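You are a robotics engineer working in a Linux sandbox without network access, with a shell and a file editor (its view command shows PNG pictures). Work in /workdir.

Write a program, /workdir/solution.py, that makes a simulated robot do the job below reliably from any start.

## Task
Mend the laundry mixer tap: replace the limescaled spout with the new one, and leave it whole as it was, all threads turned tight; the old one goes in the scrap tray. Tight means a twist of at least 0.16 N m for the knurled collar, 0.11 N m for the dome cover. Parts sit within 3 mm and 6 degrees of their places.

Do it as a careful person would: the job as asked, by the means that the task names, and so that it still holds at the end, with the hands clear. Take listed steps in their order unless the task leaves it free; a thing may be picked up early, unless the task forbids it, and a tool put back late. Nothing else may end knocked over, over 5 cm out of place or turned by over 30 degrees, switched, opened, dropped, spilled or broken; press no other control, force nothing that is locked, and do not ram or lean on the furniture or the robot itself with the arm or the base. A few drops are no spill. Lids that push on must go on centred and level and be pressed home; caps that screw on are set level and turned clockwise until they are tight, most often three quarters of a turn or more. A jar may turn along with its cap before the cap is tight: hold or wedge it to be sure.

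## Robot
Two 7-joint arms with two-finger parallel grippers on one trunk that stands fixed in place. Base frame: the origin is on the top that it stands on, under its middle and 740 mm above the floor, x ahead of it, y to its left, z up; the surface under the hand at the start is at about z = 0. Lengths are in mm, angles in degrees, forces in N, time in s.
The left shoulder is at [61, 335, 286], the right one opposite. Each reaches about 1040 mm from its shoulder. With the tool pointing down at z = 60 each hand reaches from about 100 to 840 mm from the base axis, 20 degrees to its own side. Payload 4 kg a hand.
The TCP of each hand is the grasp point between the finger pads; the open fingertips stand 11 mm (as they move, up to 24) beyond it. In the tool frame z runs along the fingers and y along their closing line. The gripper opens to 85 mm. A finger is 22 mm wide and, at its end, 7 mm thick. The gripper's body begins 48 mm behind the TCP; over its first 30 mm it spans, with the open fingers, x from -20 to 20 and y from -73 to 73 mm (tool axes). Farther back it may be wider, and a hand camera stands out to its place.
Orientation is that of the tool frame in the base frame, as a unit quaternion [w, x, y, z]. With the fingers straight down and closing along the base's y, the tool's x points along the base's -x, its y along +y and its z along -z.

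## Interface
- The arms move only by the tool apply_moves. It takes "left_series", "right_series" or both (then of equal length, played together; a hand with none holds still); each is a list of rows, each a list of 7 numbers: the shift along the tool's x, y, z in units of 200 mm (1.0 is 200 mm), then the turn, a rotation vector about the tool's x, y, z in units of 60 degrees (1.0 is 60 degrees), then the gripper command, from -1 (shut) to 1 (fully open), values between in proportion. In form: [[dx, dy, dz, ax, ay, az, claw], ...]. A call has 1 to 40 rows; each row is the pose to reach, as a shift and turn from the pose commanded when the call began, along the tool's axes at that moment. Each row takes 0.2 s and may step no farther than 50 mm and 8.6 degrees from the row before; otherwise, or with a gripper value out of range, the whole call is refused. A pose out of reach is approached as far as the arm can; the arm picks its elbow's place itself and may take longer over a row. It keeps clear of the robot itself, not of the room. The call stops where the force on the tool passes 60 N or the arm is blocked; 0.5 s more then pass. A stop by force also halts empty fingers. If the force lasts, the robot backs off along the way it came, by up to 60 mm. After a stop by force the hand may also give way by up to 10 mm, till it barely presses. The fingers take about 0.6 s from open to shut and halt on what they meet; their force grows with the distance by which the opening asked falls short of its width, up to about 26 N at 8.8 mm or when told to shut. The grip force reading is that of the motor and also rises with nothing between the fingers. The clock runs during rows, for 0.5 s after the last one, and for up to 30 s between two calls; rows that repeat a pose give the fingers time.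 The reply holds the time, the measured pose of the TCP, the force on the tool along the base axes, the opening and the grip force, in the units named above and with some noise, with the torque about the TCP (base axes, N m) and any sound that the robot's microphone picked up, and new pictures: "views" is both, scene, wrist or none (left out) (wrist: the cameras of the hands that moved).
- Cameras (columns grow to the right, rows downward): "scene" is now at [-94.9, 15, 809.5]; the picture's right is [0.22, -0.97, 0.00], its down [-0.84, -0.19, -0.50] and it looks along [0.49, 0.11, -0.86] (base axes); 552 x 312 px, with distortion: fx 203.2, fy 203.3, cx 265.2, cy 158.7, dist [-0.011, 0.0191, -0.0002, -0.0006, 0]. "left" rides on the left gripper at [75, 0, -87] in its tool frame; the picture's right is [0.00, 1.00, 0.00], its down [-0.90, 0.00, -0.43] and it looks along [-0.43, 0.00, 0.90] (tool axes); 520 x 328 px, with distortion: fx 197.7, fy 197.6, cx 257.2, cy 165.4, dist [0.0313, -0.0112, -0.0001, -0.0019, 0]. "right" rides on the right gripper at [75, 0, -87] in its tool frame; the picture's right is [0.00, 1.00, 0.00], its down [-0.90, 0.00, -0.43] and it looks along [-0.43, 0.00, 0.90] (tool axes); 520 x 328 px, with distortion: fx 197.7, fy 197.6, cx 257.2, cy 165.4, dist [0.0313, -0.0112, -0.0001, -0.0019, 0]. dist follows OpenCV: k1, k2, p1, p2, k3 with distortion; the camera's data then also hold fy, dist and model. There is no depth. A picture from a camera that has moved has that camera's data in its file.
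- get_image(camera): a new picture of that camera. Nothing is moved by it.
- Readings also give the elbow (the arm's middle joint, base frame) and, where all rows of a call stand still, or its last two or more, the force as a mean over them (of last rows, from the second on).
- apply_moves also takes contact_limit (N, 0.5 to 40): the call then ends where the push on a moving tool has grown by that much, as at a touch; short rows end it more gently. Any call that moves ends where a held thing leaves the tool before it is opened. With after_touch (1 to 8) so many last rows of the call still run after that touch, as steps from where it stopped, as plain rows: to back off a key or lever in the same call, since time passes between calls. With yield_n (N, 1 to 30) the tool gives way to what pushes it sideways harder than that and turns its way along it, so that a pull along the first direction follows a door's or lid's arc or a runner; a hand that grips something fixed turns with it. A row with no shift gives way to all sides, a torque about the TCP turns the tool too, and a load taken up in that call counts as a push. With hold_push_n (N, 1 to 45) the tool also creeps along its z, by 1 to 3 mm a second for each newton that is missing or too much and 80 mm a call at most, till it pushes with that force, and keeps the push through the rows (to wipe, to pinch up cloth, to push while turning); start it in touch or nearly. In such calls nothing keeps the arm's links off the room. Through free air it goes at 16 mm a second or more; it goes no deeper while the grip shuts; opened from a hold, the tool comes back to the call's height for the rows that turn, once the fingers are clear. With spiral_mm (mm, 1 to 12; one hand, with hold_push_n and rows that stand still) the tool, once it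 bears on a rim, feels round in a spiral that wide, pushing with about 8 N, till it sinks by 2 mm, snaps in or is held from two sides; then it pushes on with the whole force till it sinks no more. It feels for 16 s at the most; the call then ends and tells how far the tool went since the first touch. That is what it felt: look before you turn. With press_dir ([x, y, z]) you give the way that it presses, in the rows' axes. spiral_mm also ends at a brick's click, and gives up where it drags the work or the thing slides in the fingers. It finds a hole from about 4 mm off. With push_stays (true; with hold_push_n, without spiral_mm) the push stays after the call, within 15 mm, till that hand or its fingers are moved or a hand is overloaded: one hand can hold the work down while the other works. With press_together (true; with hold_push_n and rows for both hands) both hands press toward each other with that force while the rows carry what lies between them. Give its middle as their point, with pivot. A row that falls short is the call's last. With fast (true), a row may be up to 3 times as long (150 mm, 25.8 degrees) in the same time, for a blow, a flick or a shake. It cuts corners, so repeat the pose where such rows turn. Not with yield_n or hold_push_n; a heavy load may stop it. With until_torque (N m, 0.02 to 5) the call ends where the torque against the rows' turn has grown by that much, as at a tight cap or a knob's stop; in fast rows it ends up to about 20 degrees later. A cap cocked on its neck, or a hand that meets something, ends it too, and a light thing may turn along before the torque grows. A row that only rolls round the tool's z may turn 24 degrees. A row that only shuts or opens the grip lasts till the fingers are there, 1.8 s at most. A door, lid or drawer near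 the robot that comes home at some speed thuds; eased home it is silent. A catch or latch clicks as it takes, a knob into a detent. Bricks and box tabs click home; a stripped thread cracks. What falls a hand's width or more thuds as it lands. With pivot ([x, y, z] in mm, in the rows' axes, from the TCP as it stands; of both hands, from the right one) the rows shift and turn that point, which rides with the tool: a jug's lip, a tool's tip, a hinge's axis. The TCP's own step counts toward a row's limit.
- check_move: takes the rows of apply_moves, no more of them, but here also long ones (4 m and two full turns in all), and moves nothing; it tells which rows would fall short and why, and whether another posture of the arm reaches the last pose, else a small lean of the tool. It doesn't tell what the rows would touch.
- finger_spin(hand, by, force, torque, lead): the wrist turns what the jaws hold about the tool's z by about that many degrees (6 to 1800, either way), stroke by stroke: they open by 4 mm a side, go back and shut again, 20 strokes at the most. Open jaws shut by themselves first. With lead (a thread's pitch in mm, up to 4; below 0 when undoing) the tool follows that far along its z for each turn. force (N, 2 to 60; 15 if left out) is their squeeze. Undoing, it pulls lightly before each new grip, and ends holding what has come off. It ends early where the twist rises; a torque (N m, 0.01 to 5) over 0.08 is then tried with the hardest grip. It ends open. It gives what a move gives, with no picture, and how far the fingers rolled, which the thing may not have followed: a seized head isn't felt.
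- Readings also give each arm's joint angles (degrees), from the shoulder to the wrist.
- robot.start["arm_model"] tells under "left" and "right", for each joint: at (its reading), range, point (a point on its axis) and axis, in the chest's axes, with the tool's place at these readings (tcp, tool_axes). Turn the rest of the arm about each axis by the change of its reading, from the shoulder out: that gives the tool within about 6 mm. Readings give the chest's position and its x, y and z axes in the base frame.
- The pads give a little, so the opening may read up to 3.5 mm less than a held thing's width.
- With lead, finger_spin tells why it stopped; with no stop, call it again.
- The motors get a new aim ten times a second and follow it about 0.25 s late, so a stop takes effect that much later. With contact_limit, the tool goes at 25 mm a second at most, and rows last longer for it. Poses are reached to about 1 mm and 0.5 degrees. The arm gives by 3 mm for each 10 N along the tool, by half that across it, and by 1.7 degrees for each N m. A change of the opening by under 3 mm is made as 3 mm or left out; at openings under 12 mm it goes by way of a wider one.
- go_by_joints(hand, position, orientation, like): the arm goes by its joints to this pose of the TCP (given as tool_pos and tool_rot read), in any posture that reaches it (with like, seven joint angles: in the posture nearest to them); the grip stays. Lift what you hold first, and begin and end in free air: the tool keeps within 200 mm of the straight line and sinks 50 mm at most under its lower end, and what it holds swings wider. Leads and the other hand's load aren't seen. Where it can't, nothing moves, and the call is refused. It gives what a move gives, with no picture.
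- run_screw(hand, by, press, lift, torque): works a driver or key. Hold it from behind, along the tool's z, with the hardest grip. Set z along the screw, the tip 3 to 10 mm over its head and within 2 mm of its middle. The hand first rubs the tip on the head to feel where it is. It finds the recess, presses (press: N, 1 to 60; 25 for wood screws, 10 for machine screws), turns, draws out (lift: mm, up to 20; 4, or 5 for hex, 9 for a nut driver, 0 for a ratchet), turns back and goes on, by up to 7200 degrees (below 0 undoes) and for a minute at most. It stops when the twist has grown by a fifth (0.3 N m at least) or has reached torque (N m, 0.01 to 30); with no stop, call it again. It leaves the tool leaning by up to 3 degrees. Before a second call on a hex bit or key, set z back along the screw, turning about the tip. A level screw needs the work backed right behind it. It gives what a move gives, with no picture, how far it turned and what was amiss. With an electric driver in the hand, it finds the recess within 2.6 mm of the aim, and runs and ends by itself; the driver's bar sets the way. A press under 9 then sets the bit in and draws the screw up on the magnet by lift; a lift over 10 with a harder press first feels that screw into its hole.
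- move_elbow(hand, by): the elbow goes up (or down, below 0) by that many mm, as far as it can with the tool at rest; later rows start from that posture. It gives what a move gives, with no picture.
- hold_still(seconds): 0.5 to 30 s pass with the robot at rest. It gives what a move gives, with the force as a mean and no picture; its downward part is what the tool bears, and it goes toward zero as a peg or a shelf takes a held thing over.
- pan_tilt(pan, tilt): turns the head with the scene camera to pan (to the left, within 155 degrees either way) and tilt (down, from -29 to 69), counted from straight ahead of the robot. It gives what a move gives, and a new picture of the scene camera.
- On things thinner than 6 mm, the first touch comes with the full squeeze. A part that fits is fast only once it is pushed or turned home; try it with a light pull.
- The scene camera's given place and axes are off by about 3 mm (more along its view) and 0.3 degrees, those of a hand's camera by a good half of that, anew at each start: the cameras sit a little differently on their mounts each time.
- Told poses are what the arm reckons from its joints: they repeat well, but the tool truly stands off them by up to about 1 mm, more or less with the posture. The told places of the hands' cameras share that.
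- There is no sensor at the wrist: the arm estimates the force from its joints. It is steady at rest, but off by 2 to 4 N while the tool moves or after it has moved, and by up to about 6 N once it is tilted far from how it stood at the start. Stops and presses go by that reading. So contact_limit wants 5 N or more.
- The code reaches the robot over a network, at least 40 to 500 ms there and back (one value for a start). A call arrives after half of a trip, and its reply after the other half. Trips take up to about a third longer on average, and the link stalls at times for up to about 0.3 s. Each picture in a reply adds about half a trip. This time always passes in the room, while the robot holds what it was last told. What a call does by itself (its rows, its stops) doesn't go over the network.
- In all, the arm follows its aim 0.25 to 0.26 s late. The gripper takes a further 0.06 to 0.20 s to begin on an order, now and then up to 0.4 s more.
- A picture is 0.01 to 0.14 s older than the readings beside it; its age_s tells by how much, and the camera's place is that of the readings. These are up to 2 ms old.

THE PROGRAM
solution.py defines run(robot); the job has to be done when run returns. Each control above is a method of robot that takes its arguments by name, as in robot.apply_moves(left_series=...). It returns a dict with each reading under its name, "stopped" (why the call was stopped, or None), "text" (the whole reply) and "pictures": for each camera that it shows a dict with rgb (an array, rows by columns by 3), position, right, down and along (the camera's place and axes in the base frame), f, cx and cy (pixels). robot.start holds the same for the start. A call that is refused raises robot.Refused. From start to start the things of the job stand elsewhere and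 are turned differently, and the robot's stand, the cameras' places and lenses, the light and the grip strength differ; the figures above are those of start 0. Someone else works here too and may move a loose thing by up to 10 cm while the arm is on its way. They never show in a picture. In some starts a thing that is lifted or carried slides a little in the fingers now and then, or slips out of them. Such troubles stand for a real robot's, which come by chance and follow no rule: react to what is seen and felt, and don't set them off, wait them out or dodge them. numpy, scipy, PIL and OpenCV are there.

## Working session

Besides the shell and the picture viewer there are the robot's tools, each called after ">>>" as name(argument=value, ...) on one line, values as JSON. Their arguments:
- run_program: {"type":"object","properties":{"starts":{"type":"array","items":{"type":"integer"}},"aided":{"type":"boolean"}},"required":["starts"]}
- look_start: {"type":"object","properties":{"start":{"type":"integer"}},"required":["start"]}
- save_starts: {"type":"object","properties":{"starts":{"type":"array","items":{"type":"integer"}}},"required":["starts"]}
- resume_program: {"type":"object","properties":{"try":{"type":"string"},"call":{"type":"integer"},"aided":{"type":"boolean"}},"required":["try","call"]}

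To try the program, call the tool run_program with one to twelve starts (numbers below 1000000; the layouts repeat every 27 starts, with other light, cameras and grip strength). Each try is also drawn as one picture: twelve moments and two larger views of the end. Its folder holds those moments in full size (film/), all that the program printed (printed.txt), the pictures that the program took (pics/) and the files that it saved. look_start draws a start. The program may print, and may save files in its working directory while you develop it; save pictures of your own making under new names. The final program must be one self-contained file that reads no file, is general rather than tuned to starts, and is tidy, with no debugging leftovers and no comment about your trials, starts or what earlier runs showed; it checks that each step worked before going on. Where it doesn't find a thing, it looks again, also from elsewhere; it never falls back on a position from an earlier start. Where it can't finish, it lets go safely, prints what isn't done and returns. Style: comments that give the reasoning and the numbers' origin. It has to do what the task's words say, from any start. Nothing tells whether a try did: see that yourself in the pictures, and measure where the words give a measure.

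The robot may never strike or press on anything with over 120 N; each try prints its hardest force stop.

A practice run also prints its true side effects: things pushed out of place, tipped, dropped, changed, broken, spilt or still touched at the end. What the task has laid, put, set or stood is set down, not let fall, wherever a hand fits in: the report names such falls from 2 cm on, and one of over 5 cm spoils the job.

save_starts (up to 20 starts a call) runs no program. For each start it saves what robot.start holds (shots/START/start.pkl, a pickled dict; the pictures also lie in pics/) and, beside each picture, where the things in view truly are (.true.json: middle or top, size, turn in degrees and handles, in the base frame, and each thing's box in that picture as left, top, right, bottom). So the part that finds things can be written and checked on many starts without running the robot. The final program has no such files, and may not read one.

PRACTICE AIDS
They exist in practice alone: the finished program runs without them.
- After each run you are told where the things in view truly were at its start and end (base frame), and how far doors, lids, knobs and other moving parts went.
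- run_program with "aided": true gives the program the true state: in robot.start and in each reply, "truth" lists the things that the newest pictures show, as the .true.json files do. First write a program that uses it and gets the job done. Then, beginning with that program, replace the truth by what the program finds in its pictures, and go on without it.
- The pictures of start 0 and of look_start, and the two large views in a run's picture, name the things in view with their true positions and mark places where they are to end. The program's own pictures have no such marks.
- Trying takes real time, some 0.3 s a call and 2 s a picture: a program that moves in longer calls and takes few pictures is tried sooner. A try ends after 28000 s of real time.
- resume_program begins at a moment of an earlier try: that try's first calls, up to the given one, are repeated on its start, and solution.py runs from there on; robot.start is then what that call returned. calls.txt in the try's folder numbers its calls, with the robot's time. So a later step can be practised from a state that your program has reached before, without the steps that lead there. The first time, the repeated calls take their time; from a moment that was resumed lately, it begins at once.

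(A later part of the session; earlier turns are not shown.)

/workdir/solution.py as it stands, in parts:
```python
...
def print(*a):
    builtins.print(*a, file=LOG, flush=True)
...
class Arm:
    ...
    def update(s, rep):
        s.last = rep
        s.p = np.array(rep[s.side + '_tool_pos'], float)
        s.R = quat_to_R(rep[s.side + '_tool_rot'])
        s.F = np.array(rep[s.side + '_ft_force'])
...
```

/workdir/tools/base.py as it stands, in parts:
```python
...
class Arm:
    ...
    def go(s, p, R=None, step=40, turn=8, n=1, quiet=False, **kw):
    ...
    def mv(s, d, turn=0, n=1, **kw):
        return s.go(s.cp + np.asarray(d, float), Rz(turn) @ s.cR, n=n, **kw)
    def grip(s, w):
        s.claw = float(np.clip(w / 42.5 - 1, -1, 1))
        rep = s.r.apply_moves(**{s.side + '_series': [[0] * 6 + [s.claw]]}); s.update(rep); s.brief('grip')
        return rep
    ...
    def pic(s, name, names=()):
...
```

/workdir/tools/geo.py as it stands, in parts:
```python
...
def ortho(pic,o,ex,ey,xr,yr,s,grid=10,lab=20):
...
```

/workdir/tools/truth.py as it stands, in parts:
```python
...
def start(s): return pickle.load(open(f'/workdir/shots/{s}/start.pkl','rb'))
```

```bash
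cd /workdir; tools/lg 300 | sed -E 's/ M [-0-9. ]* w/ w/; s/ yaw .* J7 -?[0-9]*//'
```

```text
r go t801 p 420.2 0.7 196.2 F 1.3 0.1 -0.9 w 62.4 g 0.0
r grip t803 p 420.3 -0.0 197.3 F 1.6 0.7 -1.0 w 44.4 g 25.7
r hold t804 p 420.3 -0.0 197.3 F 1.5 0.9 -0.9 w 44.4 g 25.6
r go t805 p 420.3 -0.0 197.3 F 1.6 0.9 -1.0 w 44.4 g 26.0
r go t806 p 420.3 -0.0 197.8 F 1.5 0.9 -2.3 w 44.4 g 25.6
r go t806 p 420.2 0.1 199.6 F 1.4 -1.0 -2.5 w 44.4 g 25.9
   TRUE tap handle [382.0, 0.0, 194.0] -90.0 0 [174.0, 214.0]
r go t808 p 420.1 -0.1 197.3 F 0.7 -0.6 1.3 w 44.4 g 25.4
r go t808 p 420.1 -0.1 197.2 F 0.3 -0.9 4.6 w 44.4 g 26.1
r go t809 p 420.2 -0.1 197.2 F -0.2 -1.8 8.3 w 44.4 g 25.4
r go t810 p 420.2 -0.1 197.1 F -0.9 -2.5 11.9 w 44.4 g 25.7
r go t811 p 420.2 -0.1 197.1 F -1.6 -3.6 15.8 w 44.4 g 25.7
r go t812 p 420.2 -0.1 197.0 F -2.2 -4.5 19.3 w 44.4 g 25.5
r go t813 p 420.3 0.0 196.8 F -2.9 -5.3 22.8 w 44.4 g 25.8
   TRUE tap handle [382.0, 0.0, 191.0] -90.0 0 [171.0, 211.0]
r go t814 p 420.4 -0.1 197.2 F 0.8 0.0 0.9 w 44.4 g 25.0
r grip t815 p 420.3 0.3 196.2 F 0.1 0.7 -0.6 w 60.4 g 0.1
r go t816 p 420.3 0.3 196.4 F 0.2 0.6 -0.5 w 60.4 g 0.1
r grip t818 p 420.3 -0.1 196.5 F 0.1 -2.1 0.3 w 44.4 g 25.6
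r go t819 p 420.1 0.1 196.9 F 0.0 0.3 -0.4 w 44.4 g 25.7
r go t820 p 420.0 0.1 198.3 F -0.2 0.3 -0.6 w 44.4 g 25.5
r go t821 p 420.1 -0.0 199.4 F 0.0 0.4 -1.8 w 44.4 g 25.2
r go t822 p 420.1 -0.2 200.4 F 0.2 0.8 -1.6 w 44.4 g 25.7
r go t822 p 420.1 0.2 201.3 F 0.1 0.8 -1.4 w 44.4 g 25.7
r go t823 p 420.2 0.0 202.2 F 0.0 -0.5 -2.1 w 44.4 g 25.3
r go t824 p 420.1 -0.1 202.8 F 0.0 0.8 -2.0 w 44.4 g 25.7
   TRUE tap handle [382.0, 0.0, 198.0] -90.0 0 [178.0, 218.0]
r go t826 p 419.7 0.7 260.4 F 0.5 2.3 -1.0 w 44.4 g 25.6
r go t828 p 229.8 130.1 259.2 F -0.8 0.9 -1.2 w 44.4 g 25.4
r go t830 p 230.3 130.1 39.4 F 0.6 2.1 0.1 w 44.4 g 25.5
r go t832 p 230.8 129.7 25.5 F 1.6 1.4 0.6 w 44.4 g 26.5 stopped in row 10 (right hand): the force on the tool changed by as much as was asked; the commanded pose now lies on the row's line, as far along as the tool got
r grip t834 p 230.5 130.7 25.5 F 1.3 1.5 0.1 w 60.4 g 0.1
r go t835 p 228.0 129.4 260.1 F 1.3 1.1 -0.5 w 60.4 g 0.1
r go t839 p 418.2 0.3 260.6 F 0.4 0.2 -1.4 w 60.4 g 0.1
r go t840 p 418.7 0.6 175.9 F -0.1 2.5 0.3 w 60.4 g 0.2
r spin {'by': 60, 'force': 60, 'torque': 0.3, 'lead': 1.25} t854 p 420.4 0.5 175.9 F 0.3 1.4 0.1 w 70.8 g 0.1 fingers rolled: 8.0 strokes: 2 stopped: the twist at the wrist rose to the torque asked for
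   TRUE dome cover [420.0, 0.0, 160.0] -101.0 0 [151.0, 169.0]
r spin {'by': 60, 'force': 60, 'torque': 0.7, 'lead': 1.25} t872 p 422.3 -0.4 176.3 F 0.6 2.8 -0.5 w 68.8 g 0.1 fingers rolled: 60.0 strokes: 3
   TRUE dome cover [420.0, 0.0, 160.0] -102.0 0 [151.0, 169.0]
r spin {'by': 60, 'force': 60, 'torque': 2, 'lead': 1.25} t879 p 421.8 -0.6 176.1 F -0.3 1.1 0.6 w 69.6 g 0.0 fingers rolled: 60.0 strokes: 1
   TRUE dome cover [420.0, 0.0, 160.0] -102.0 0 [151.0, 169.0]
```

```bash
cd /workdir; cat > exp1.py <<'E'
def run(robot):
    a = Arm(robot, 'right'); b = Arm(robot, 'left')
    a.go([420, 0, 240]); a.grip(0); a.mv([0, 0, -25], n=10, contact_limit=6)
    for k in range(9): a.mv([0, 0, -1.5]); a.pic('v4', ['handle'])
    a.go([420, 0, 240]); a.grip(60); a.go([420, 0, 197]); a.grip(0)
    for k in range(7): a.mv([0, 0, 1])
    a.pic('v4', ['handle'])
E
cat tools/base.py exp1.py > solution.py
```

```text
(no output)
```

>>> resume_program(try="014_start0", call=399, aided=true)

```text
start 0: the program ran to its end; ended at 827 s after 33 calls; force stops 0; side effects: mixer handle is still touched; picture: runs/016_start0/film.png
truly, at the start (base frame, mm): new spout middle [301.0, -201.0, 59.0], turned -109.0 degrees; glide ring middle [419.0, 0.0, 134.0], turned -90.0 degrees; knurled collar middle [420.0, 0.0, 145.0], turned -90.0 degrees; dome cover middle [420.0, 0.0, 160.0], turned -90.0 degrees; tap handle middle [382.0, 0.0, 190.0], turned -90.0 degrees; limescaled spout middle [341.0, 0.0, 117.0], turned -90.0 degrees; mixer scrap top [467.0, 304.0, 4.0], turned -59.0 degrees; spout stand middle [311.0, -204.0, 24.0], turned -109.0 degrees; leaflet middle [610.0, -319.0, 133.0], turned -88.0 degrees
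truly, at the end (base frame, mm): new spout middle [342.0, 1.0, 118.0], turned -91.0 degrees; glide ring middle [421.0, 0.0, 135.0], turned -62.0 degrees; knurled collar middle [420.0, 0.0, 145.0], turned -78.0 degrees; dome cover middle [420.0, 0.0, 160.0], turned -102.0 degrees; tap handle middle [382.0, 0.0, 202.0], turned -90.0 degrees; limescaled spout middle [454.0, 297.0, 31.0], turned -59.0 degrees; mixer scrap top [467.0, 304.0, 4.0], turned -59.0 degrees; spout stand middle [311.0, -204.0, 24.0], turned -109.0 degrees; scrap tray middle [467.0, 304.0, 14.0], turned -59.0 degrees; leaflet middle [610.0, -319.0, 133.0], turned -88.0 degrees
```

```bash
cd /workdir; tools/lg 200 | sed -E 's/ M [-0-9. ]* w/ w/; s/ yaw .* J7 -?[0-9]*//'
```

```text
r go t801 p 419.7 0.4 239.1 F 3.1 -0.4 1.5 w 62.4 g 0.1
r grip t802 p 419.6 0.3 239.3 F 3.1 -0.4 1.4 w 0.0 g 20.0
r go t805 p 420.1 0.5 223.3 F 2.6 0.9 2.3 w 0.0 g 20.3 stopped in row 9 (right hand): the force on the tool changed by as much as was asked; the comman
r go t806 p 420.1 0.6 223.2 F 2.2 0.4 5.4 w 0.0 g 15.5
   TRUE tap handle [382.0, 0.0, 192.0] -90.0 0 [172.0, 212.0]
r go t807 p 420.1 0.6 223.2 F 1.9 0.0 7.3 w 0.0 g 15.3
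   TRUE tap handle [382.0, 0.0, 192.0] -90.0 0 [172.0, 211.0]
r go t808 p 420.1 0.6 223.1 F 1.6 -0.4 9.2 w 0.0 g 16.6
   TRUE tap handle [382.0, 0.0, 191.0] -90.0 0 [172.0, 211.0]
r go t809 p 420.1 0.6 223.1 F 1.1 -1.1 13.0 w 0.0 g 16.6
   TRUE tap handle [382.0, 0.0, 191.0] -90.0 0 [171.0, 211.0]
r go t810 p 420.1 0.6 223.0 F 0.9 -1.5 14.7 w 0.0 g 15.7
   TRUE tap handle [382.0, 0.0, 191.0] -90.0 0 [171.0, 211.0]
r go t811 p 420.1 0.6 223.0 F 0.4 -2.1 18.4 w 0.0 g 16.2
   TRUE tap handle [382.0, 0.0, 191.0] -90.0 0 [171.0, 211.0]
r go t812 p 420.1 0.7 222.9 F 0.1 -2.5 20.3 w 0.0 g 15.8
   TRUE tap handle [382.0, 0.0, 191.0] -90.0 0 [171.0, 211.0]
r go t814 p 419.8 0.6 222.1 F -0.3 -3.2 22.7 w 0.0 g 15.9 heard: snap
   TRUE tap handle [382.0, 0.0, 190.0] -90.0 0 [170.0, 210.0]
r go t815 p 419.8 0.6 222.1 F -0.1 -3.3 24.1 w 0.0 g 15.7
   TRUE tap handle [382.0, 0.0, 190.0] -90.0 0 [170.0, 210.0]
r go t816 p 420.0 0.2 239.5 F -0.1 1.5 -0.9 w 0.0 g 20.3
r grip t817 p 420.2 -0.2 240.1 F -0.3 2.1 -0.5 w 60.0 g 0.1
r go t818 p 420.1 0.0 196.8 F -0.3 1.4 0.4 w 60.0 g 0.0
r grip t820 p 419.9 -0.4 197.1 F -0.1 1.3 0.1 w 44.8 g 25.3
r go t822 p 419.9 -0.4 197.1 F 0.5 2.2 -2.9 w 44.8 g 25.4
r go t822 p 419.9 -0.4 197.1 F 0.6 2.4 -6.0 w 44.8 g 26.1
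r go t823 p 419.9 -0.4 197.1 F 0.5 2.5 -9.2 w 44.8 g 25.6
r go t824 p 419.9 -0.4 197.1 F 0.6 2.9 -12.2 w 44.8 g 26.2
r go t825 p 419.9 -0.4 197.2 F 0.8 2.9 -14.5 w 44.8 g 25.9
r go t826 p 419.9 -0.4 197.2 F 1.1 3.0 -16.7 w 44.8 g 25.0
r go t827 p 420.1 -0.1 208.6 F -2.6 -1.7 -0.7 w 44.8 g 25.6 heard: pop
   TRUE tap handle [382.0, 0.0, 202.0] -90.0 0 [182.0, 222.0]
```

```bash
cd /workdir
python3 -c "
import sys; sys.path.insert(0,'tools')
from geo import *; from truth import *
ims=[]
for s in list(range(12,27))+[0,9,10,37,36]:
    p=start(s)['pictures']['scene']
    im=ortho(p,[0,0,0],[0,-1,0],[1,0,0],(-850,850),(-150,900),0.27,grid=200,lab=200); cv2.putText(im,str(s),(420,275),0,0.6,(255,255,255)); ims.append(im)
cv2.imwrite('view/a.png',np.vstack([np.hstack(ims[r*4:r*4+4]) for r in range(5)]))
"
```

```text
(no output)
```

View /workdir/view/a.png

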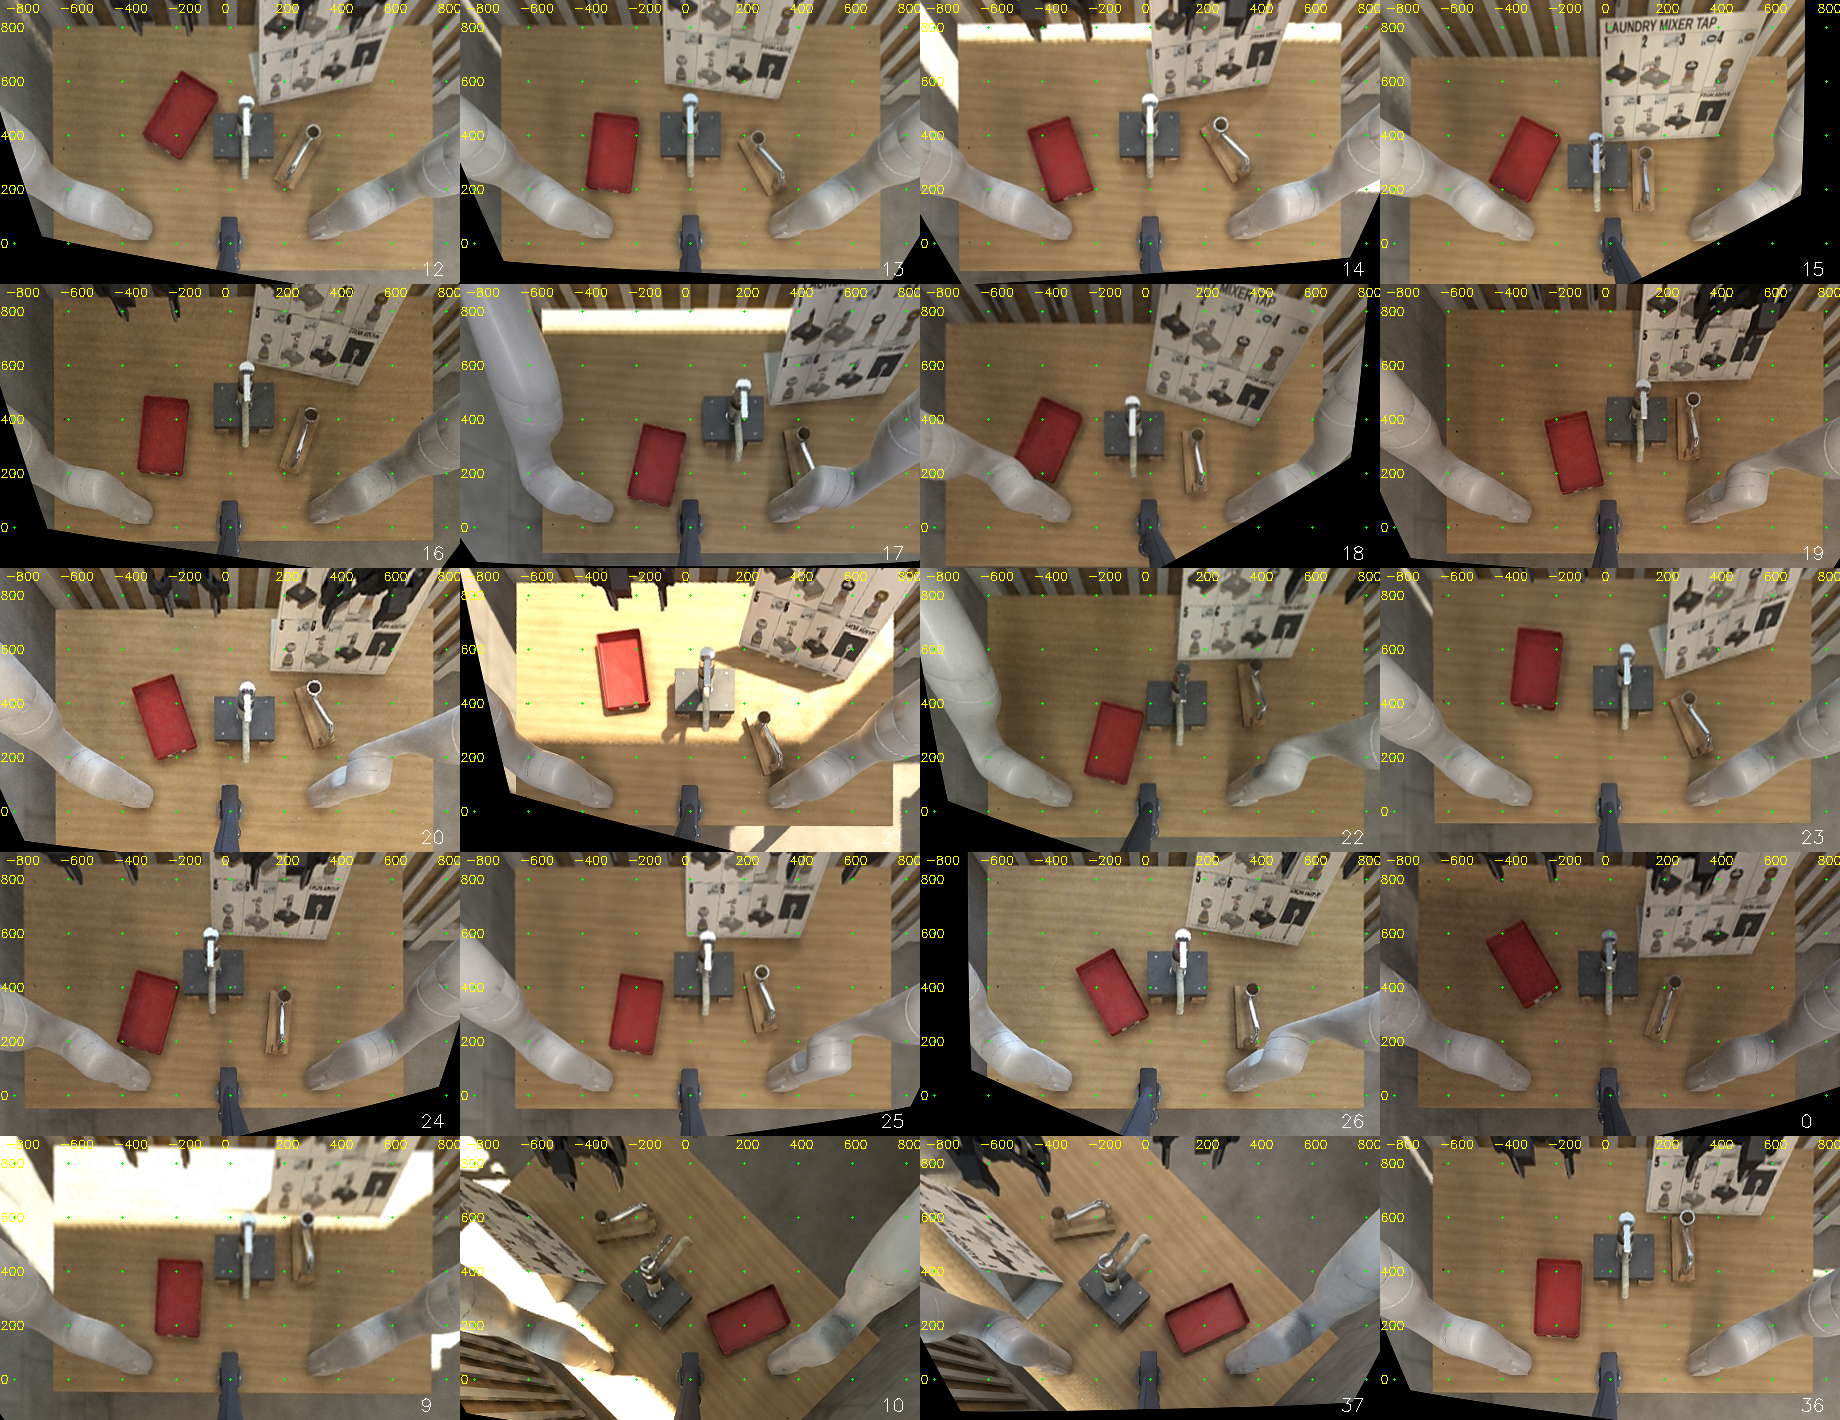

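```bash
cd /workdir; mkdir -p src; cat > src/a_head.py <<'E'
import cv2
import numpy as np
from scipy.spatial.transform import Rotation

UP = np.array([0.0, 0.0, 1.0])
PITCH = 1.3
STEM_TOP = 189.0
CLEAR_Z = 250.0

class Trouble(Exception):
    pass

class Dropped(Trouble):
    pass

def wrap(angle):
    return (angle + 180.0) % 360.0 - 180.0

def along(heading):
    a = np.radians(heading)
    return np.array([np.cos(a), np.sin(a), 0.0])

def heading_of(v):
    return float(np.degrees(np.arctan2(v[1], v[0])))

def at(xy, z):
    return np.array([xy[0], xy[1], z], float)

def turned(rotvec):
    return Rotation.from_rotvec(rotvec, degrees=True).as_matrix()

def rotvec_of(R):
    return Rotation.from_matrix(R).as_rotvec(degrees=True)

def tip_length(opening):
    return np.sqrt(57.15 ** 2 - (opening / 2 - 5.3) ** 2) - 32.2

def tool_axes(heading, lean=(0, 0, 0)):
    x = along(heading)
    return turned(lean) @ np.column_stack([x, np.cross(-UP, x), -UP])
E
cat > src/c_arm.py <<'E'
class Arm:
    def __init__(self, robot, side):
        self.robot, self.side = robot, side
        self.sign = 1 if side == "left" else -1
        self.shoulder = np.array([61.0, 335.0 * self.sign, 0.0])
        self.read(robot.start)
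        self.holding = robot.start[side + "_gripper_force"] > 10 and self.opening > 5
        self.claw = -1.0 if self.holding else min(1.0, self.opening / 42.5 - 1)
        self.heading = heading_of(self.pos - self.shoulder) - self.sign * self.joints[6]
        self.adopt()

    def read(self, reply):
        get = lambda key: reply[f"{self.side}_{key}"]
        w, x, y, z = get("tool_rot")
        self.R = Rotation.from_quat([x, y, z, w]).as_matrix()
        self.pos, self.force = np.array(get("tool_pos"), float), np.array(get("ft_force"), float)
        self.moment, self.joints = np.array(get("moment"), float), np.array(get("joint angles"), float)
        self.opening, self.text = get("opening"), reply["text"]

    def adopt(self):
        self.aim = self.pos.copy()
        axis = np.cross(-UP, self.R[:, 2])
        size = np.linalg.norm(axis)
        self.lean = axis / max(size, 1e-9) * np.degrees(np.arctan2(size, -self.R[2, 2]))
        self.heading += wrap(heading_of(turned(-self.lean) @ self.R[:, 0]) - self.heading)

    def bearing(self, p):
        return heading_of(at(p, 0) - self.shoulder)

    def easy_heading(self, p, heading, period=360.0):
        b = self.bearing(p)
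        return b + (heading - b + period / 2) % period - period / 2

    def _play(self, poses, **options):
        R0 = tool_axes(self.heading, self.lean)
        rows = [[*(R0.T @ (p - self.aim) / 200), *(rotvec_of(R0.T @ tool_axes(h, l)) / 60), self.claw]
                for p, h, l in poses]
        reply = self.robot.apply_moves(**{self.side + "_series": rows}, **options)
        self.read(reply)
        start, (self.aim, self.heading, self.lean) = self.aim, poses[-1]
        stop = reply["stopped"] or ("out of reach" if "out of reach" in self.text else None)
        way = self.aim - start
        if stop and "on the row's line" in self.text and way @ way > 0.01:
            self.aim = start + way * ((self.pos - start) @ way) / (way @ way)
        elif stop:
            self.adopt()
        if self.holding and self.opening < 5:
            self.holding = False
            raise Dropped("it slipped out of the fingers")
        return stop

    def move(self, p=None, heading=None, lean=None, step=35.0, turn=8.0, **options):
        p = self.aim if p is None else np.asarray(p, float)
        heading = self.heading if heading is None else heading
        lean = self.lean if lean is None else np.asarray(lean, float)
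        p0, h0, l0 = self.aim, self.heading, self.lean
        angle = abs(heading - h0) + np.linalg.norm(lean - l0)
        n = max(1, int(np.ceil(max(np.linalg.norm(p - p0) / step, angle / turn))))
        shares = np.arange(1, n + 1) / n
        if step > 15 and n > 1 and turn < 9:
            speeds = np.r_[0.3, 0.7, np.ones(n - 1), 0.7, 0.3]
            shares = np.cumsum(speeds) / speeds.sum()
        poses = [(p0 + s * (p - p0), h0 + s * (heading - h0), l0 + s * (lean - l0)) for s in shares]
        per_call = int(min(40, 170 * n / max(angle, 1.0)))
        for k in range(0, len(poses), per_call):
            stop = self._play(poses[k:k + per_call], **options)
            if stop:
                return stop
        return None

    def go(self, p, heading=None, lean=(0, 0, 0), step=35.0):
        stop = self.move(p, heading, lean, step)
        if stop:
            raise Trouble(f"the {self.side} arm did not arrive: {stop}")
        self.aim = self.aim + 0.15 * (self.pos - self.aim)

    def travel(self, p, heading, z=CLEAR_Z, lean=(0, 0, 0)):
        if self.aim[2] < z - 1:
            self.go(at(self.aim, z), lean=self.lean)
        self.go(at(p, max(z, p[2])), self.easy_heading(p, heading), lean)
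        if p[2] < z - 1:
            self.go(p, lean=lean)

    def feel(self, z, limit=6.0, step=1.5):
        return self.move(at(self.aim, z), step=step, contact_limit=limit)

    def jaws(self, opening):
        self.holding = False
        self.claw = float(np.clip(opening / 42.5 - 1, -1, 1))
        self._play([(self.aim, self.heading, self.lean)])

    def grasp(self, width):
        self.jaws(0)
        self.holding = abs(self.opening - width) < 3.0
        return self.holding

    def line_up(self, p):
        for rest in (8.0, 4.0, 0.0):
            miss = self.pos - self.aim
            self.move(p + rest * UP - at(miss, 0) * (rest < 8), step=12)

    def look(self):
        return self.robot.get_image(camera=self.side)
E
cat > src/x_stubjob.py <<'E'
PARTS = {'handle': ('tap handle', 45, 171, 28, 4), 'dome': ('dome cover', 48, 151, 18, 2), 'collar': ('knurled collar', 47, 139, 12, 2), 'ring': ('glide ring', 50, 130.5, 8, 1.2)}
def tr(rep, name):
    for t in rep['truth']:
        if t['name'] == name:
            c = np.array(t.get('centre', t.get('top')), float); d = t['yaw'] - 90
            off = {'tap handle': 38, 'new spout': 78, 'limescaled spout': 78}.get(name, 0)
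            return c - along(d) * off, d, t
    return None, None, None
def inhand(arm, name, tag):
    c, d, t = tr(arm.look(), name)
    if c is None: LOG('INHAND', name, tag, 'not seen'); return None
    o = arm.R.T @ (c - arm.pos)
    LOG('INHAND', name, tag, np.round(o, 1), 'tilt', t['tilt'], 'yaw', round(wrap(d - arm.heading), 1), 'w', arm.opening)
    return c - arm.pos, d
def park(arm):
    arm.travel([300, 440 * arm.sign, 420], 90 - 90 * arm.sign + 0 if False else arm.bearing([300, 440 * arm.sign]), z=max(arm.aim[2], 330))
def locate(arm, name, xy, heading, z0):
    for z in (170, z0):
        arm.travel(at(xy, z) - along(heading) * 30 * (z > 150), heading, z=CLEAR_Z if z > 150 else z0)
        c, d, t = tr(arm.look(), name)
        LOG('LOCATE', name, z, np.round(c[:2] - xy[:2], 1), t['tilt'])
        xy = c
    return c, d
def run(robot):
    robot = Rec(robot)
    try: job(robot)
    except Trouble as e:
        LOG('TROUBLE', repr(e)); print('TROUBLE', repr(e))
        robot.hold_still(seconds=2)
        for c in ('scene', 'left', 'right'): rep = robot.get_image(camera=c); LOG([(t['name'], t.get('centre'), t['yaw'], t.get('tilt')) for t in rep['truth']])
def job(robot):
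    L, R = Arm(robot, 'left'), Arm(robot, 'right')
    s = robot.start
    tap, fwd, _ = tr(s, 'tap handle'); tap = at(tr(s, 'dome cover')[0], 0)
    tray, td, _ = tr(s, 'mixer scrap'); new, nd, _ = tr(s, 'new spout')
    park(L); park(R); robot.get_image(camera='scene')
    for arm in (L, R):
        b = arm.bearing(tap)
        for dh, z in ((0, 380), (-120, 380), (-120, 250), (-40, 250), (40, 250), (120, 250), (120, 380)):
            arm.go(at(tap, z) - along(b + dh) * 70, b + dh); arm.look()
        park(arm)
    bin_arm, new_arm = (L, R) if tray[1] > new[1] else (R, L)
    cands = []
    for x in range(120, 640, 10):
        for y in range(-200, 210, 10):
            p = np.array([x, y, 0.]); u = np.array([along(fwd), along(fwd + 90)]) @ (p - tap)
            if u[0] > 400 or u[0] < -350: continue
            if abs(u[0]) < 75 + 65 and abs(u[1]) < 100 + 65: continue
            if 0 < u[0] < 270 and abs(u[1]) < 90: continue
            if u[0] < 0 and u[1] > -100: continue
            v = np.array([along(td), along(td + 90)]) @ (p - tray)
            if abs(v[0]) < 135 + 55 and abs(v[1]) < 80 + 55: continue
            v = np.array([along(nd), along(nd + 90)]) @ (p - new)
            if abs(v[0] - 70) < 115 + 60 and abs(v[1]) < 40 + 70: continue
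            if np.hypot(x, y) < 170: continue
            cands.append(p)
    best = None
    for arm in (L, R):
        c = sorted([p for p in cands if 280 < np.linalg.norm(p - arm.shoulder) < 660], key=lambda p: np.linalg.norm(p - tap))
        spots = []
        for p in c:
            if all(np.linalg.norm(p - q) > (130 if i == 0 else 85) for i, q in enumerate(spots)): spots.append(p)
        if len(spots) >= 4:
            cost = sum(np.linalg.norm(p - tap) for p in spots[:4])
            if best is None or cost < best[0]: best = cost, arm, spots[:4]
    _, A, spots = best
    LOG('SPOTS', A.side, spots)
    spot = dict(zip(PARTS, spots)); hd = {}
    for key, (name, w, z0, h, deep) in PARTS.items():
        gz = z0 + deep + tip_length(w)
        H = A.easy_heading(tap, fwd + 180, 180) if key == 'handle' else A.bearing(tap) - 60
        A.travel(at(tap, CLEAR_Z), H); A.jaws(w + 16); A.look()
        A.go(at(tap, gz + 35)); A.look(); A.line_up(at(tap, gz + 20)); A.feel(gz, step=4)
        A.grasp(w)
        if key == 'handle':
            A.move(A.aim + 12 * UP, step=1); 
        if key in ('dome', 'collar'):
            for k in range(14):
                z = gz + k * PITCH / 3
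                A.move(at(tap, z + PITCH / 3), H + 120, turn=12, step=10)
                if k >= 4:
                    z1 = A.pos[2]; A.move(A.aim + 2.5 * UP)
                    LOG('PULL', key, k, round(A.pos[2] - z1, 1), A.force)
                    if A.pos[2] - z1 > 1.5: break
                    A.move(A.aim - 2.5 * UP)
                A.jaws(w + 14); A.move(heading=H, turn=20, step=10); A.grasp(w)
        inhand(A, name, 'off')
        A.move(at(A.aim, gz + STEM_TOP - z0 + 5), step=4, contact_limit=12)
        A.go(at(A.aim, CLEAR_Z - 10)); inhand(A, name, 'up')
        hd[key] = A.easy_heading(spot[key], A.heading if key == 'handle' else A.bearing(spot[key]))
        A.travel(at(spot[key], 45), hd[key], z=CLEAR_Z - 10); inhand(A, name, 'down')
        A.feel(15); A.jaws(w + 16); A.go(at(A.aim, 100)); A.look()
    if A is not bin_arm: park(A)
    B = bin_arm
    g = tap + along(fwd) * 65
    B.travel(at(g, CLEAR_Z), fwd + 180); B.jaws(50); B.look(); B.go(at(g, 170)); B.look(); B.feel(128, step=4); B.grasp(21); inhand(B, 'limescaled spout', 'grip')
    B.move(at(g, 245), step=5, contact_limit=14); B.go(at(g, 260)); inhand(B, 'limescaled spout', 'up')
    H = B.easy_heading(tray, td, 180)
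    B.travel(at(tray, 260) + along(H) * 13, H); r = B.look(); t2 = tr(r, 'mixer scrap')[0]; LOG('TRAY', t2 - tray); tray = t2
    B.go(at(tray, 110) + along(H) * 13, lean=along(H - 90) * 11); inhand(B, 'limescaled spout', 'down')
    B.go(at(B.aim, 60), lean=B.lean); B.feel(25); B.look(); B.jaws(45); B.go(at(B.aim, 200)); B.look(); park(B)
    B = new_arm
    B.travel(at(new + along(nd) * 65, 250), nd + 180); B.jaws(50)
    for z in (250, 150):
        B.go(at(new + along(nd) * 65, z), B.easy_heading(new, nd + 180)); c, d, t = tr(B.look(), 'new spout'); LOG('LOCATE new', z, np.round(c - new, 1)[:2], d - nd); new, nd = c, d
    g = new + along(nd) * 65
    B.go(at(g, 120), B.easy_heading(new, nd + 180)); B.line_up(at(g, 100)); B.feel(70, step=4); B.grasp(21); inhand(B, 'new spout', 'grip')
    B.move(at(g, 100), step=5); B.go(at(g, 260)); inhand(B, 'new spout', 'up')
    g = tap + along(fwd) * 65
    B.travel(at(g, 255), fwd + 180); o, d = inhand(B, 'new spout', 'over')
    B.line_up(at(tap - o, 225)); inhand(B, 'new spout', 'in'); B.feel(140, step=3); B.feel(122); inhand(B, 'new spout', 'seat'); B.jaws(45); B.go(at(B.aim, CLEAR_Z)); B.look()
    if B is not A: park(B)
    for key in list(PARTS)[::-1]:
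        name, w, z0, h, deep = PARTS[key]
        A.jaws(w + 22)
        c, d = locate(A, name, spot[key], hd[key], 90)
        gz = deep + tip_length(w)
        A.go(at(c, 70), A.easy_heading(c, d, 180) if key == 'handle' else None); A.line_up(at(c, gz + 25)); A.feel(gz, step=4); A.look(); A.grasp(w); inhand(A, name, 'grip')
        A.go(at(A.aim, CLEAR_Z - 10)); inhand(A, name, 'up')
        H = A.easy_heading(tap, A.heading + wrap(fwd - d)) if key == 'handle' else A.bearing(tap) + 60
        A.travel(at(tap, CLEAR_Z - 10), H, z=CLEAR_Z - 10); o, d = inhand(A, name, 'over')
        A.line_up(at(tap - o, STEM_TOP + gz + 3)); inhand(A, name, 'in')
        A.feel(z0 + gz - 4, step=2); inhand(A, name, 'seat')
        A.jaws(w + 14)
        if key in ('dome', 'collar'):
            for k in range(16):
                z = z0 + gz + max(0, (3 if key == 'collar' else 2) * PITCH - k * PITCH / 3)
                A.move(at(tap, z), H, turn=20, step=10); A.grasp(w)
                stop = A.move(at(tap, z - PITCH / 3), H - 120, turn=12, step=10, until_torque=0.3)
                if stop:
                    for i in range(6): A.move(heading=A.heading - 2.5); LOG('TIGHT', key, k, A.moment[2], A.opening, round(heading_of(A.R[:, 0]), 1))
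                A.jaws(w + 14)
                if stop: break
        A.go(at(A.aim, CLEAR_Z)); A.look()
        if key == 'handle':
            A.jaws(0); A.go(at(tap, 232)); A.feel(215)
            for i in range(14):
                A.move(A.aim - 1.5 * UP)
                if 'snap' in A.text or A.force[2] > 40: break
            LOG('SNAP', A.force, 'snap' in A.text)
            A.go(at(A.aim, 300)); A.jaws(85); A.look()
    park(A)
E
cat > src/z_rec.py <<'E'
import pickle as _pk, sys as _sys, time as _time, os as _os
_LOG = open('log.txt', 'w')
def LOG(*a):
    print(*a, file=_LOG, flush=True)
class Rec:
    def __init__(s, robot):
        s._r = robot; s.start = robot.start; s.Refused = robot.Refused; s.n = 0; s.last = robot.start; s.t0 = _time.process_time()
        _os.makedirs('rec', exist_ok=True)
        _pk.dump(dict(robot.start), open('start.pkl', 'wb'))
        s.f = open('pics.pkl', 'wb')
    def __getattr__(s, name):
        f = getattr(s._r, name)
        def call(**kw):
            rep = f(**kw); s.n += 1
            fr = _sys._getframe(1); st = []
            while fr and len(st) < 6 and fr.f_code.co_name not in ('run', '<module>'):
                if fr.f_code.co_name not in ('_play', '<lambda>', '<listcomp>'): st.append(fr.f_code.co_name)
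                fr = fr.f_back
            where = '<'.join(st[:4])
            if 'left_tool_pos' in rep: s.last = rep
            for cam, pic in (rep.get('pictures') or {}).items():
                d = dict(pic); ok, enc = cv2.imencode('.png', np.ascontiguousarray(d['rgb'])); d['rgb'] = enc
                d.update(n=s.n, cam=cam, where=where, truth=rep.get('truth'), state={k: v for k, v in s.last.items() if k not in ('pictures', 'truth', 'text', 'arm_model')})
                _pk.dump(d, s.f); s.f.flush()
            if name == 'get_image':
                LOG('#%d pic %s %s' % (s.n, kw['camera'], where)); return rep
            side = kw.get('hand') or ('left' if 'left_series' in kw else 'right')
            w, x, y, z = rep[side + '_tool_rot']; R = Rotation.from_quat([x, y, z, w]).as_matrix()
            extra = [l[:110] for l in rep['text'].split('\n') if not l.startswith(('left_', 'right_', 'chest', 'head ', 't:', 'left joints', 'right joints'))]
            f1 = lambda v: ' '.join('%.1f' % x for x in v)
            LOG('#%d t%.0f %s %s p %s h %.1f tl %s F %s Mz %.2f w %.1f g %.0f J %s' % (s.n, rep['t'], side[0], where, f1(rep[side + '_tool_pos']), heading_of(R[:, 0]), f1(np.degrees(R[:2, 2])), f1(rep[side + '_ft_force']), rep[side + '_moment'][2], rep[side + '_opening'], rep[side + '_gripper_force'], ' '.join('%.0f' % j for j in rep[side + '_joint angles'])), *extra)
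            return rep
        return call
E
cat src/a_head.py src/c_arm.py src/z_rec.py src/x_stubjob.py > solution.py
```

```text
(no output)
```

>>> run_program(starts=[1,10,21], aided=true)

```text
start 1: the program ran to its end; ended at 317 s after 201 calls; force stops 0; side effects: mixer ring is still touched; picture: runs/017_start1/film.png
truly, at the start (base frame, mm): new spout middle [327.0, -179.0, 59.0], turned -123.0 degrees; glide ring middle [369.0, 50.0, 134.0], turned -90.0 degrees; knurled collar middle [370.0, 50.0, 145.0], turned -90.0 degrees; dome cover middle [370.0, 50.0, 160.0], turned -90.0 degrees; tap handle middle [332.0, 50.0, 190.0], turned -90.0 degrees; limescaled spout middle [291.0, 50.0, 117.0], turned -90.0 degrees; mixer scrap top [319.0, 386.0, 4.0], turned -110.0 degrees; spout stand middle [336.0, -185.0, 24.0], turned -123.0 degrees; leaflet middle [616.0, -220.0, 133.0], turned -98.0 degrees; scrap tray middle [319.0, 386.0, 14.0], turned -110.0 degrees
truly, at the end (base frame, mm): new spout middle [327.0, -179.0, 59.0], turned -123.0 degrees; glide ring middle [129.0, -199.0, 151.0], turned -68.0 degrees; knurled collar middle [159.0, -120.0, 6.0], turned -62.0 degrees; dome cover middle [209.0, -51.0, 9.0], turned -54.0 degrees; tap handle middle [473.0, 159.0, 35.0], turned -90.0 degrees; limescaled spout middle [292.0, 48.0, 117.0], turned -88.0 degrees; mixer scrap top [319.0, 386.0, 4.0], turned -110.0 degrees; spout stand middle [336.0, -185.0, 24.0], turned -123.0 degrees
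TROUBLE Trouble('the left arm did not arrive: out of reach')

start 10: the program ran to its end; ended at 405 s after 211 calls; force stops 0; side effects: mixer old spout is still touched; picture: runs/017_start10/film.png
truly, at the start (base frame, mm): new spout middle [559.0, 226.0, 59.0], turned 8.0 degrees; glide ring middle [305.0, 120.0, 134.0], turned 45.0 degrees; knurled collar middle [304.0, 120.0, 145.0], turned 45.0 degrees; dome cover middle [304.0, 120.0, 160.0], turned 45.0 degrees; tap handle middle [331.0, 93.0, 190.0], turned 45.0 degrees; limescaled spout middle [360.0, 65.0, 117.0], turned 45.0 degrees; mixer scrap top [211.0, -211.0, 4.0], turned 25.0 degrees
truly, at the end (base frame, mm): new spout middle [559.0, 226.0, 59.0], turned 8.0 degrees; glide ring middle [511.0, 51.0, 4.0], turned 90.0 degrees; knurled collar middle [130.0, 151.0, 6.0], turned 6.0 degrees; dome cover middle [340.0, -50.0, 9.0], turned -30.0 degrees; tap handle middle [216.0, -26.0, 20.0], turned 45.0 degrees; limescaled spout middle [212.0, -208.0, 106.0], turned 25.0 degrees; mixer scrap top [211.0, -211.0, 4.0], turned 25.0 degrees; scrap tray middle [211.0, -211.0, 14.0], turned 25.0 degrees; leaflet middle [431.0, 526.0, 133.0], turned 45.0 degrees
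TROUBLE Trouble('the right arm did not arrive: out of reach')

start 21: the program ran to its end; ended at 678 s after 448 calls; force stops 0; side effects: none; picture: runs/017_start21/film.png
truly, at the start (base frame, mm): new spout middle [239.0, -275.0, 59.0], turned -72.0 degrees; glide ring middle [419.0, -50.0, 134.0], turned -90.0 degrees; knurled collar middle [420.0, -50.0, 145.0], turned -90.0 degrees; dome cover middle [420.0, -50.0, 160.0], turned -90.0 degrees; tap handle middle [382.0, -50.0, 190.0], turned -90.0 degrees; limescaled spout middle [341.0, -50.0, 117.0], turned -90.0 degrees; mixer scrap top [512.0, 244.0, 4.0], turned -82.0 degrees; scrap tray middle [512.0, 244.0, 14.0], turned -82.0 degrees
truly, at the end (base frame, mm): new spout middle [239.0, -275.0, 59.0], turned -72.0 degrees; glide ring middle [420.0, -50.0, 84.0], turned 29.0 degrees; knurled collar middle [420.0, -50.0, 145.0], turned -92.0 degrees; dome cover middle [420.0, -50.0, 160.0], turned 29.0 degrees; tap handle middle [382.0, -50.0, 190.0], turned -90.0 degrees; limescaled spout middle [515.0, 243.0, 31.0], turned -82.0 degrees; mixer scrap top [512.0, 244.0, 4.0], turned -82.0 degrees; spout stand middle [249.0, -272.0, 24.0], turned -72.0 degrees
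```

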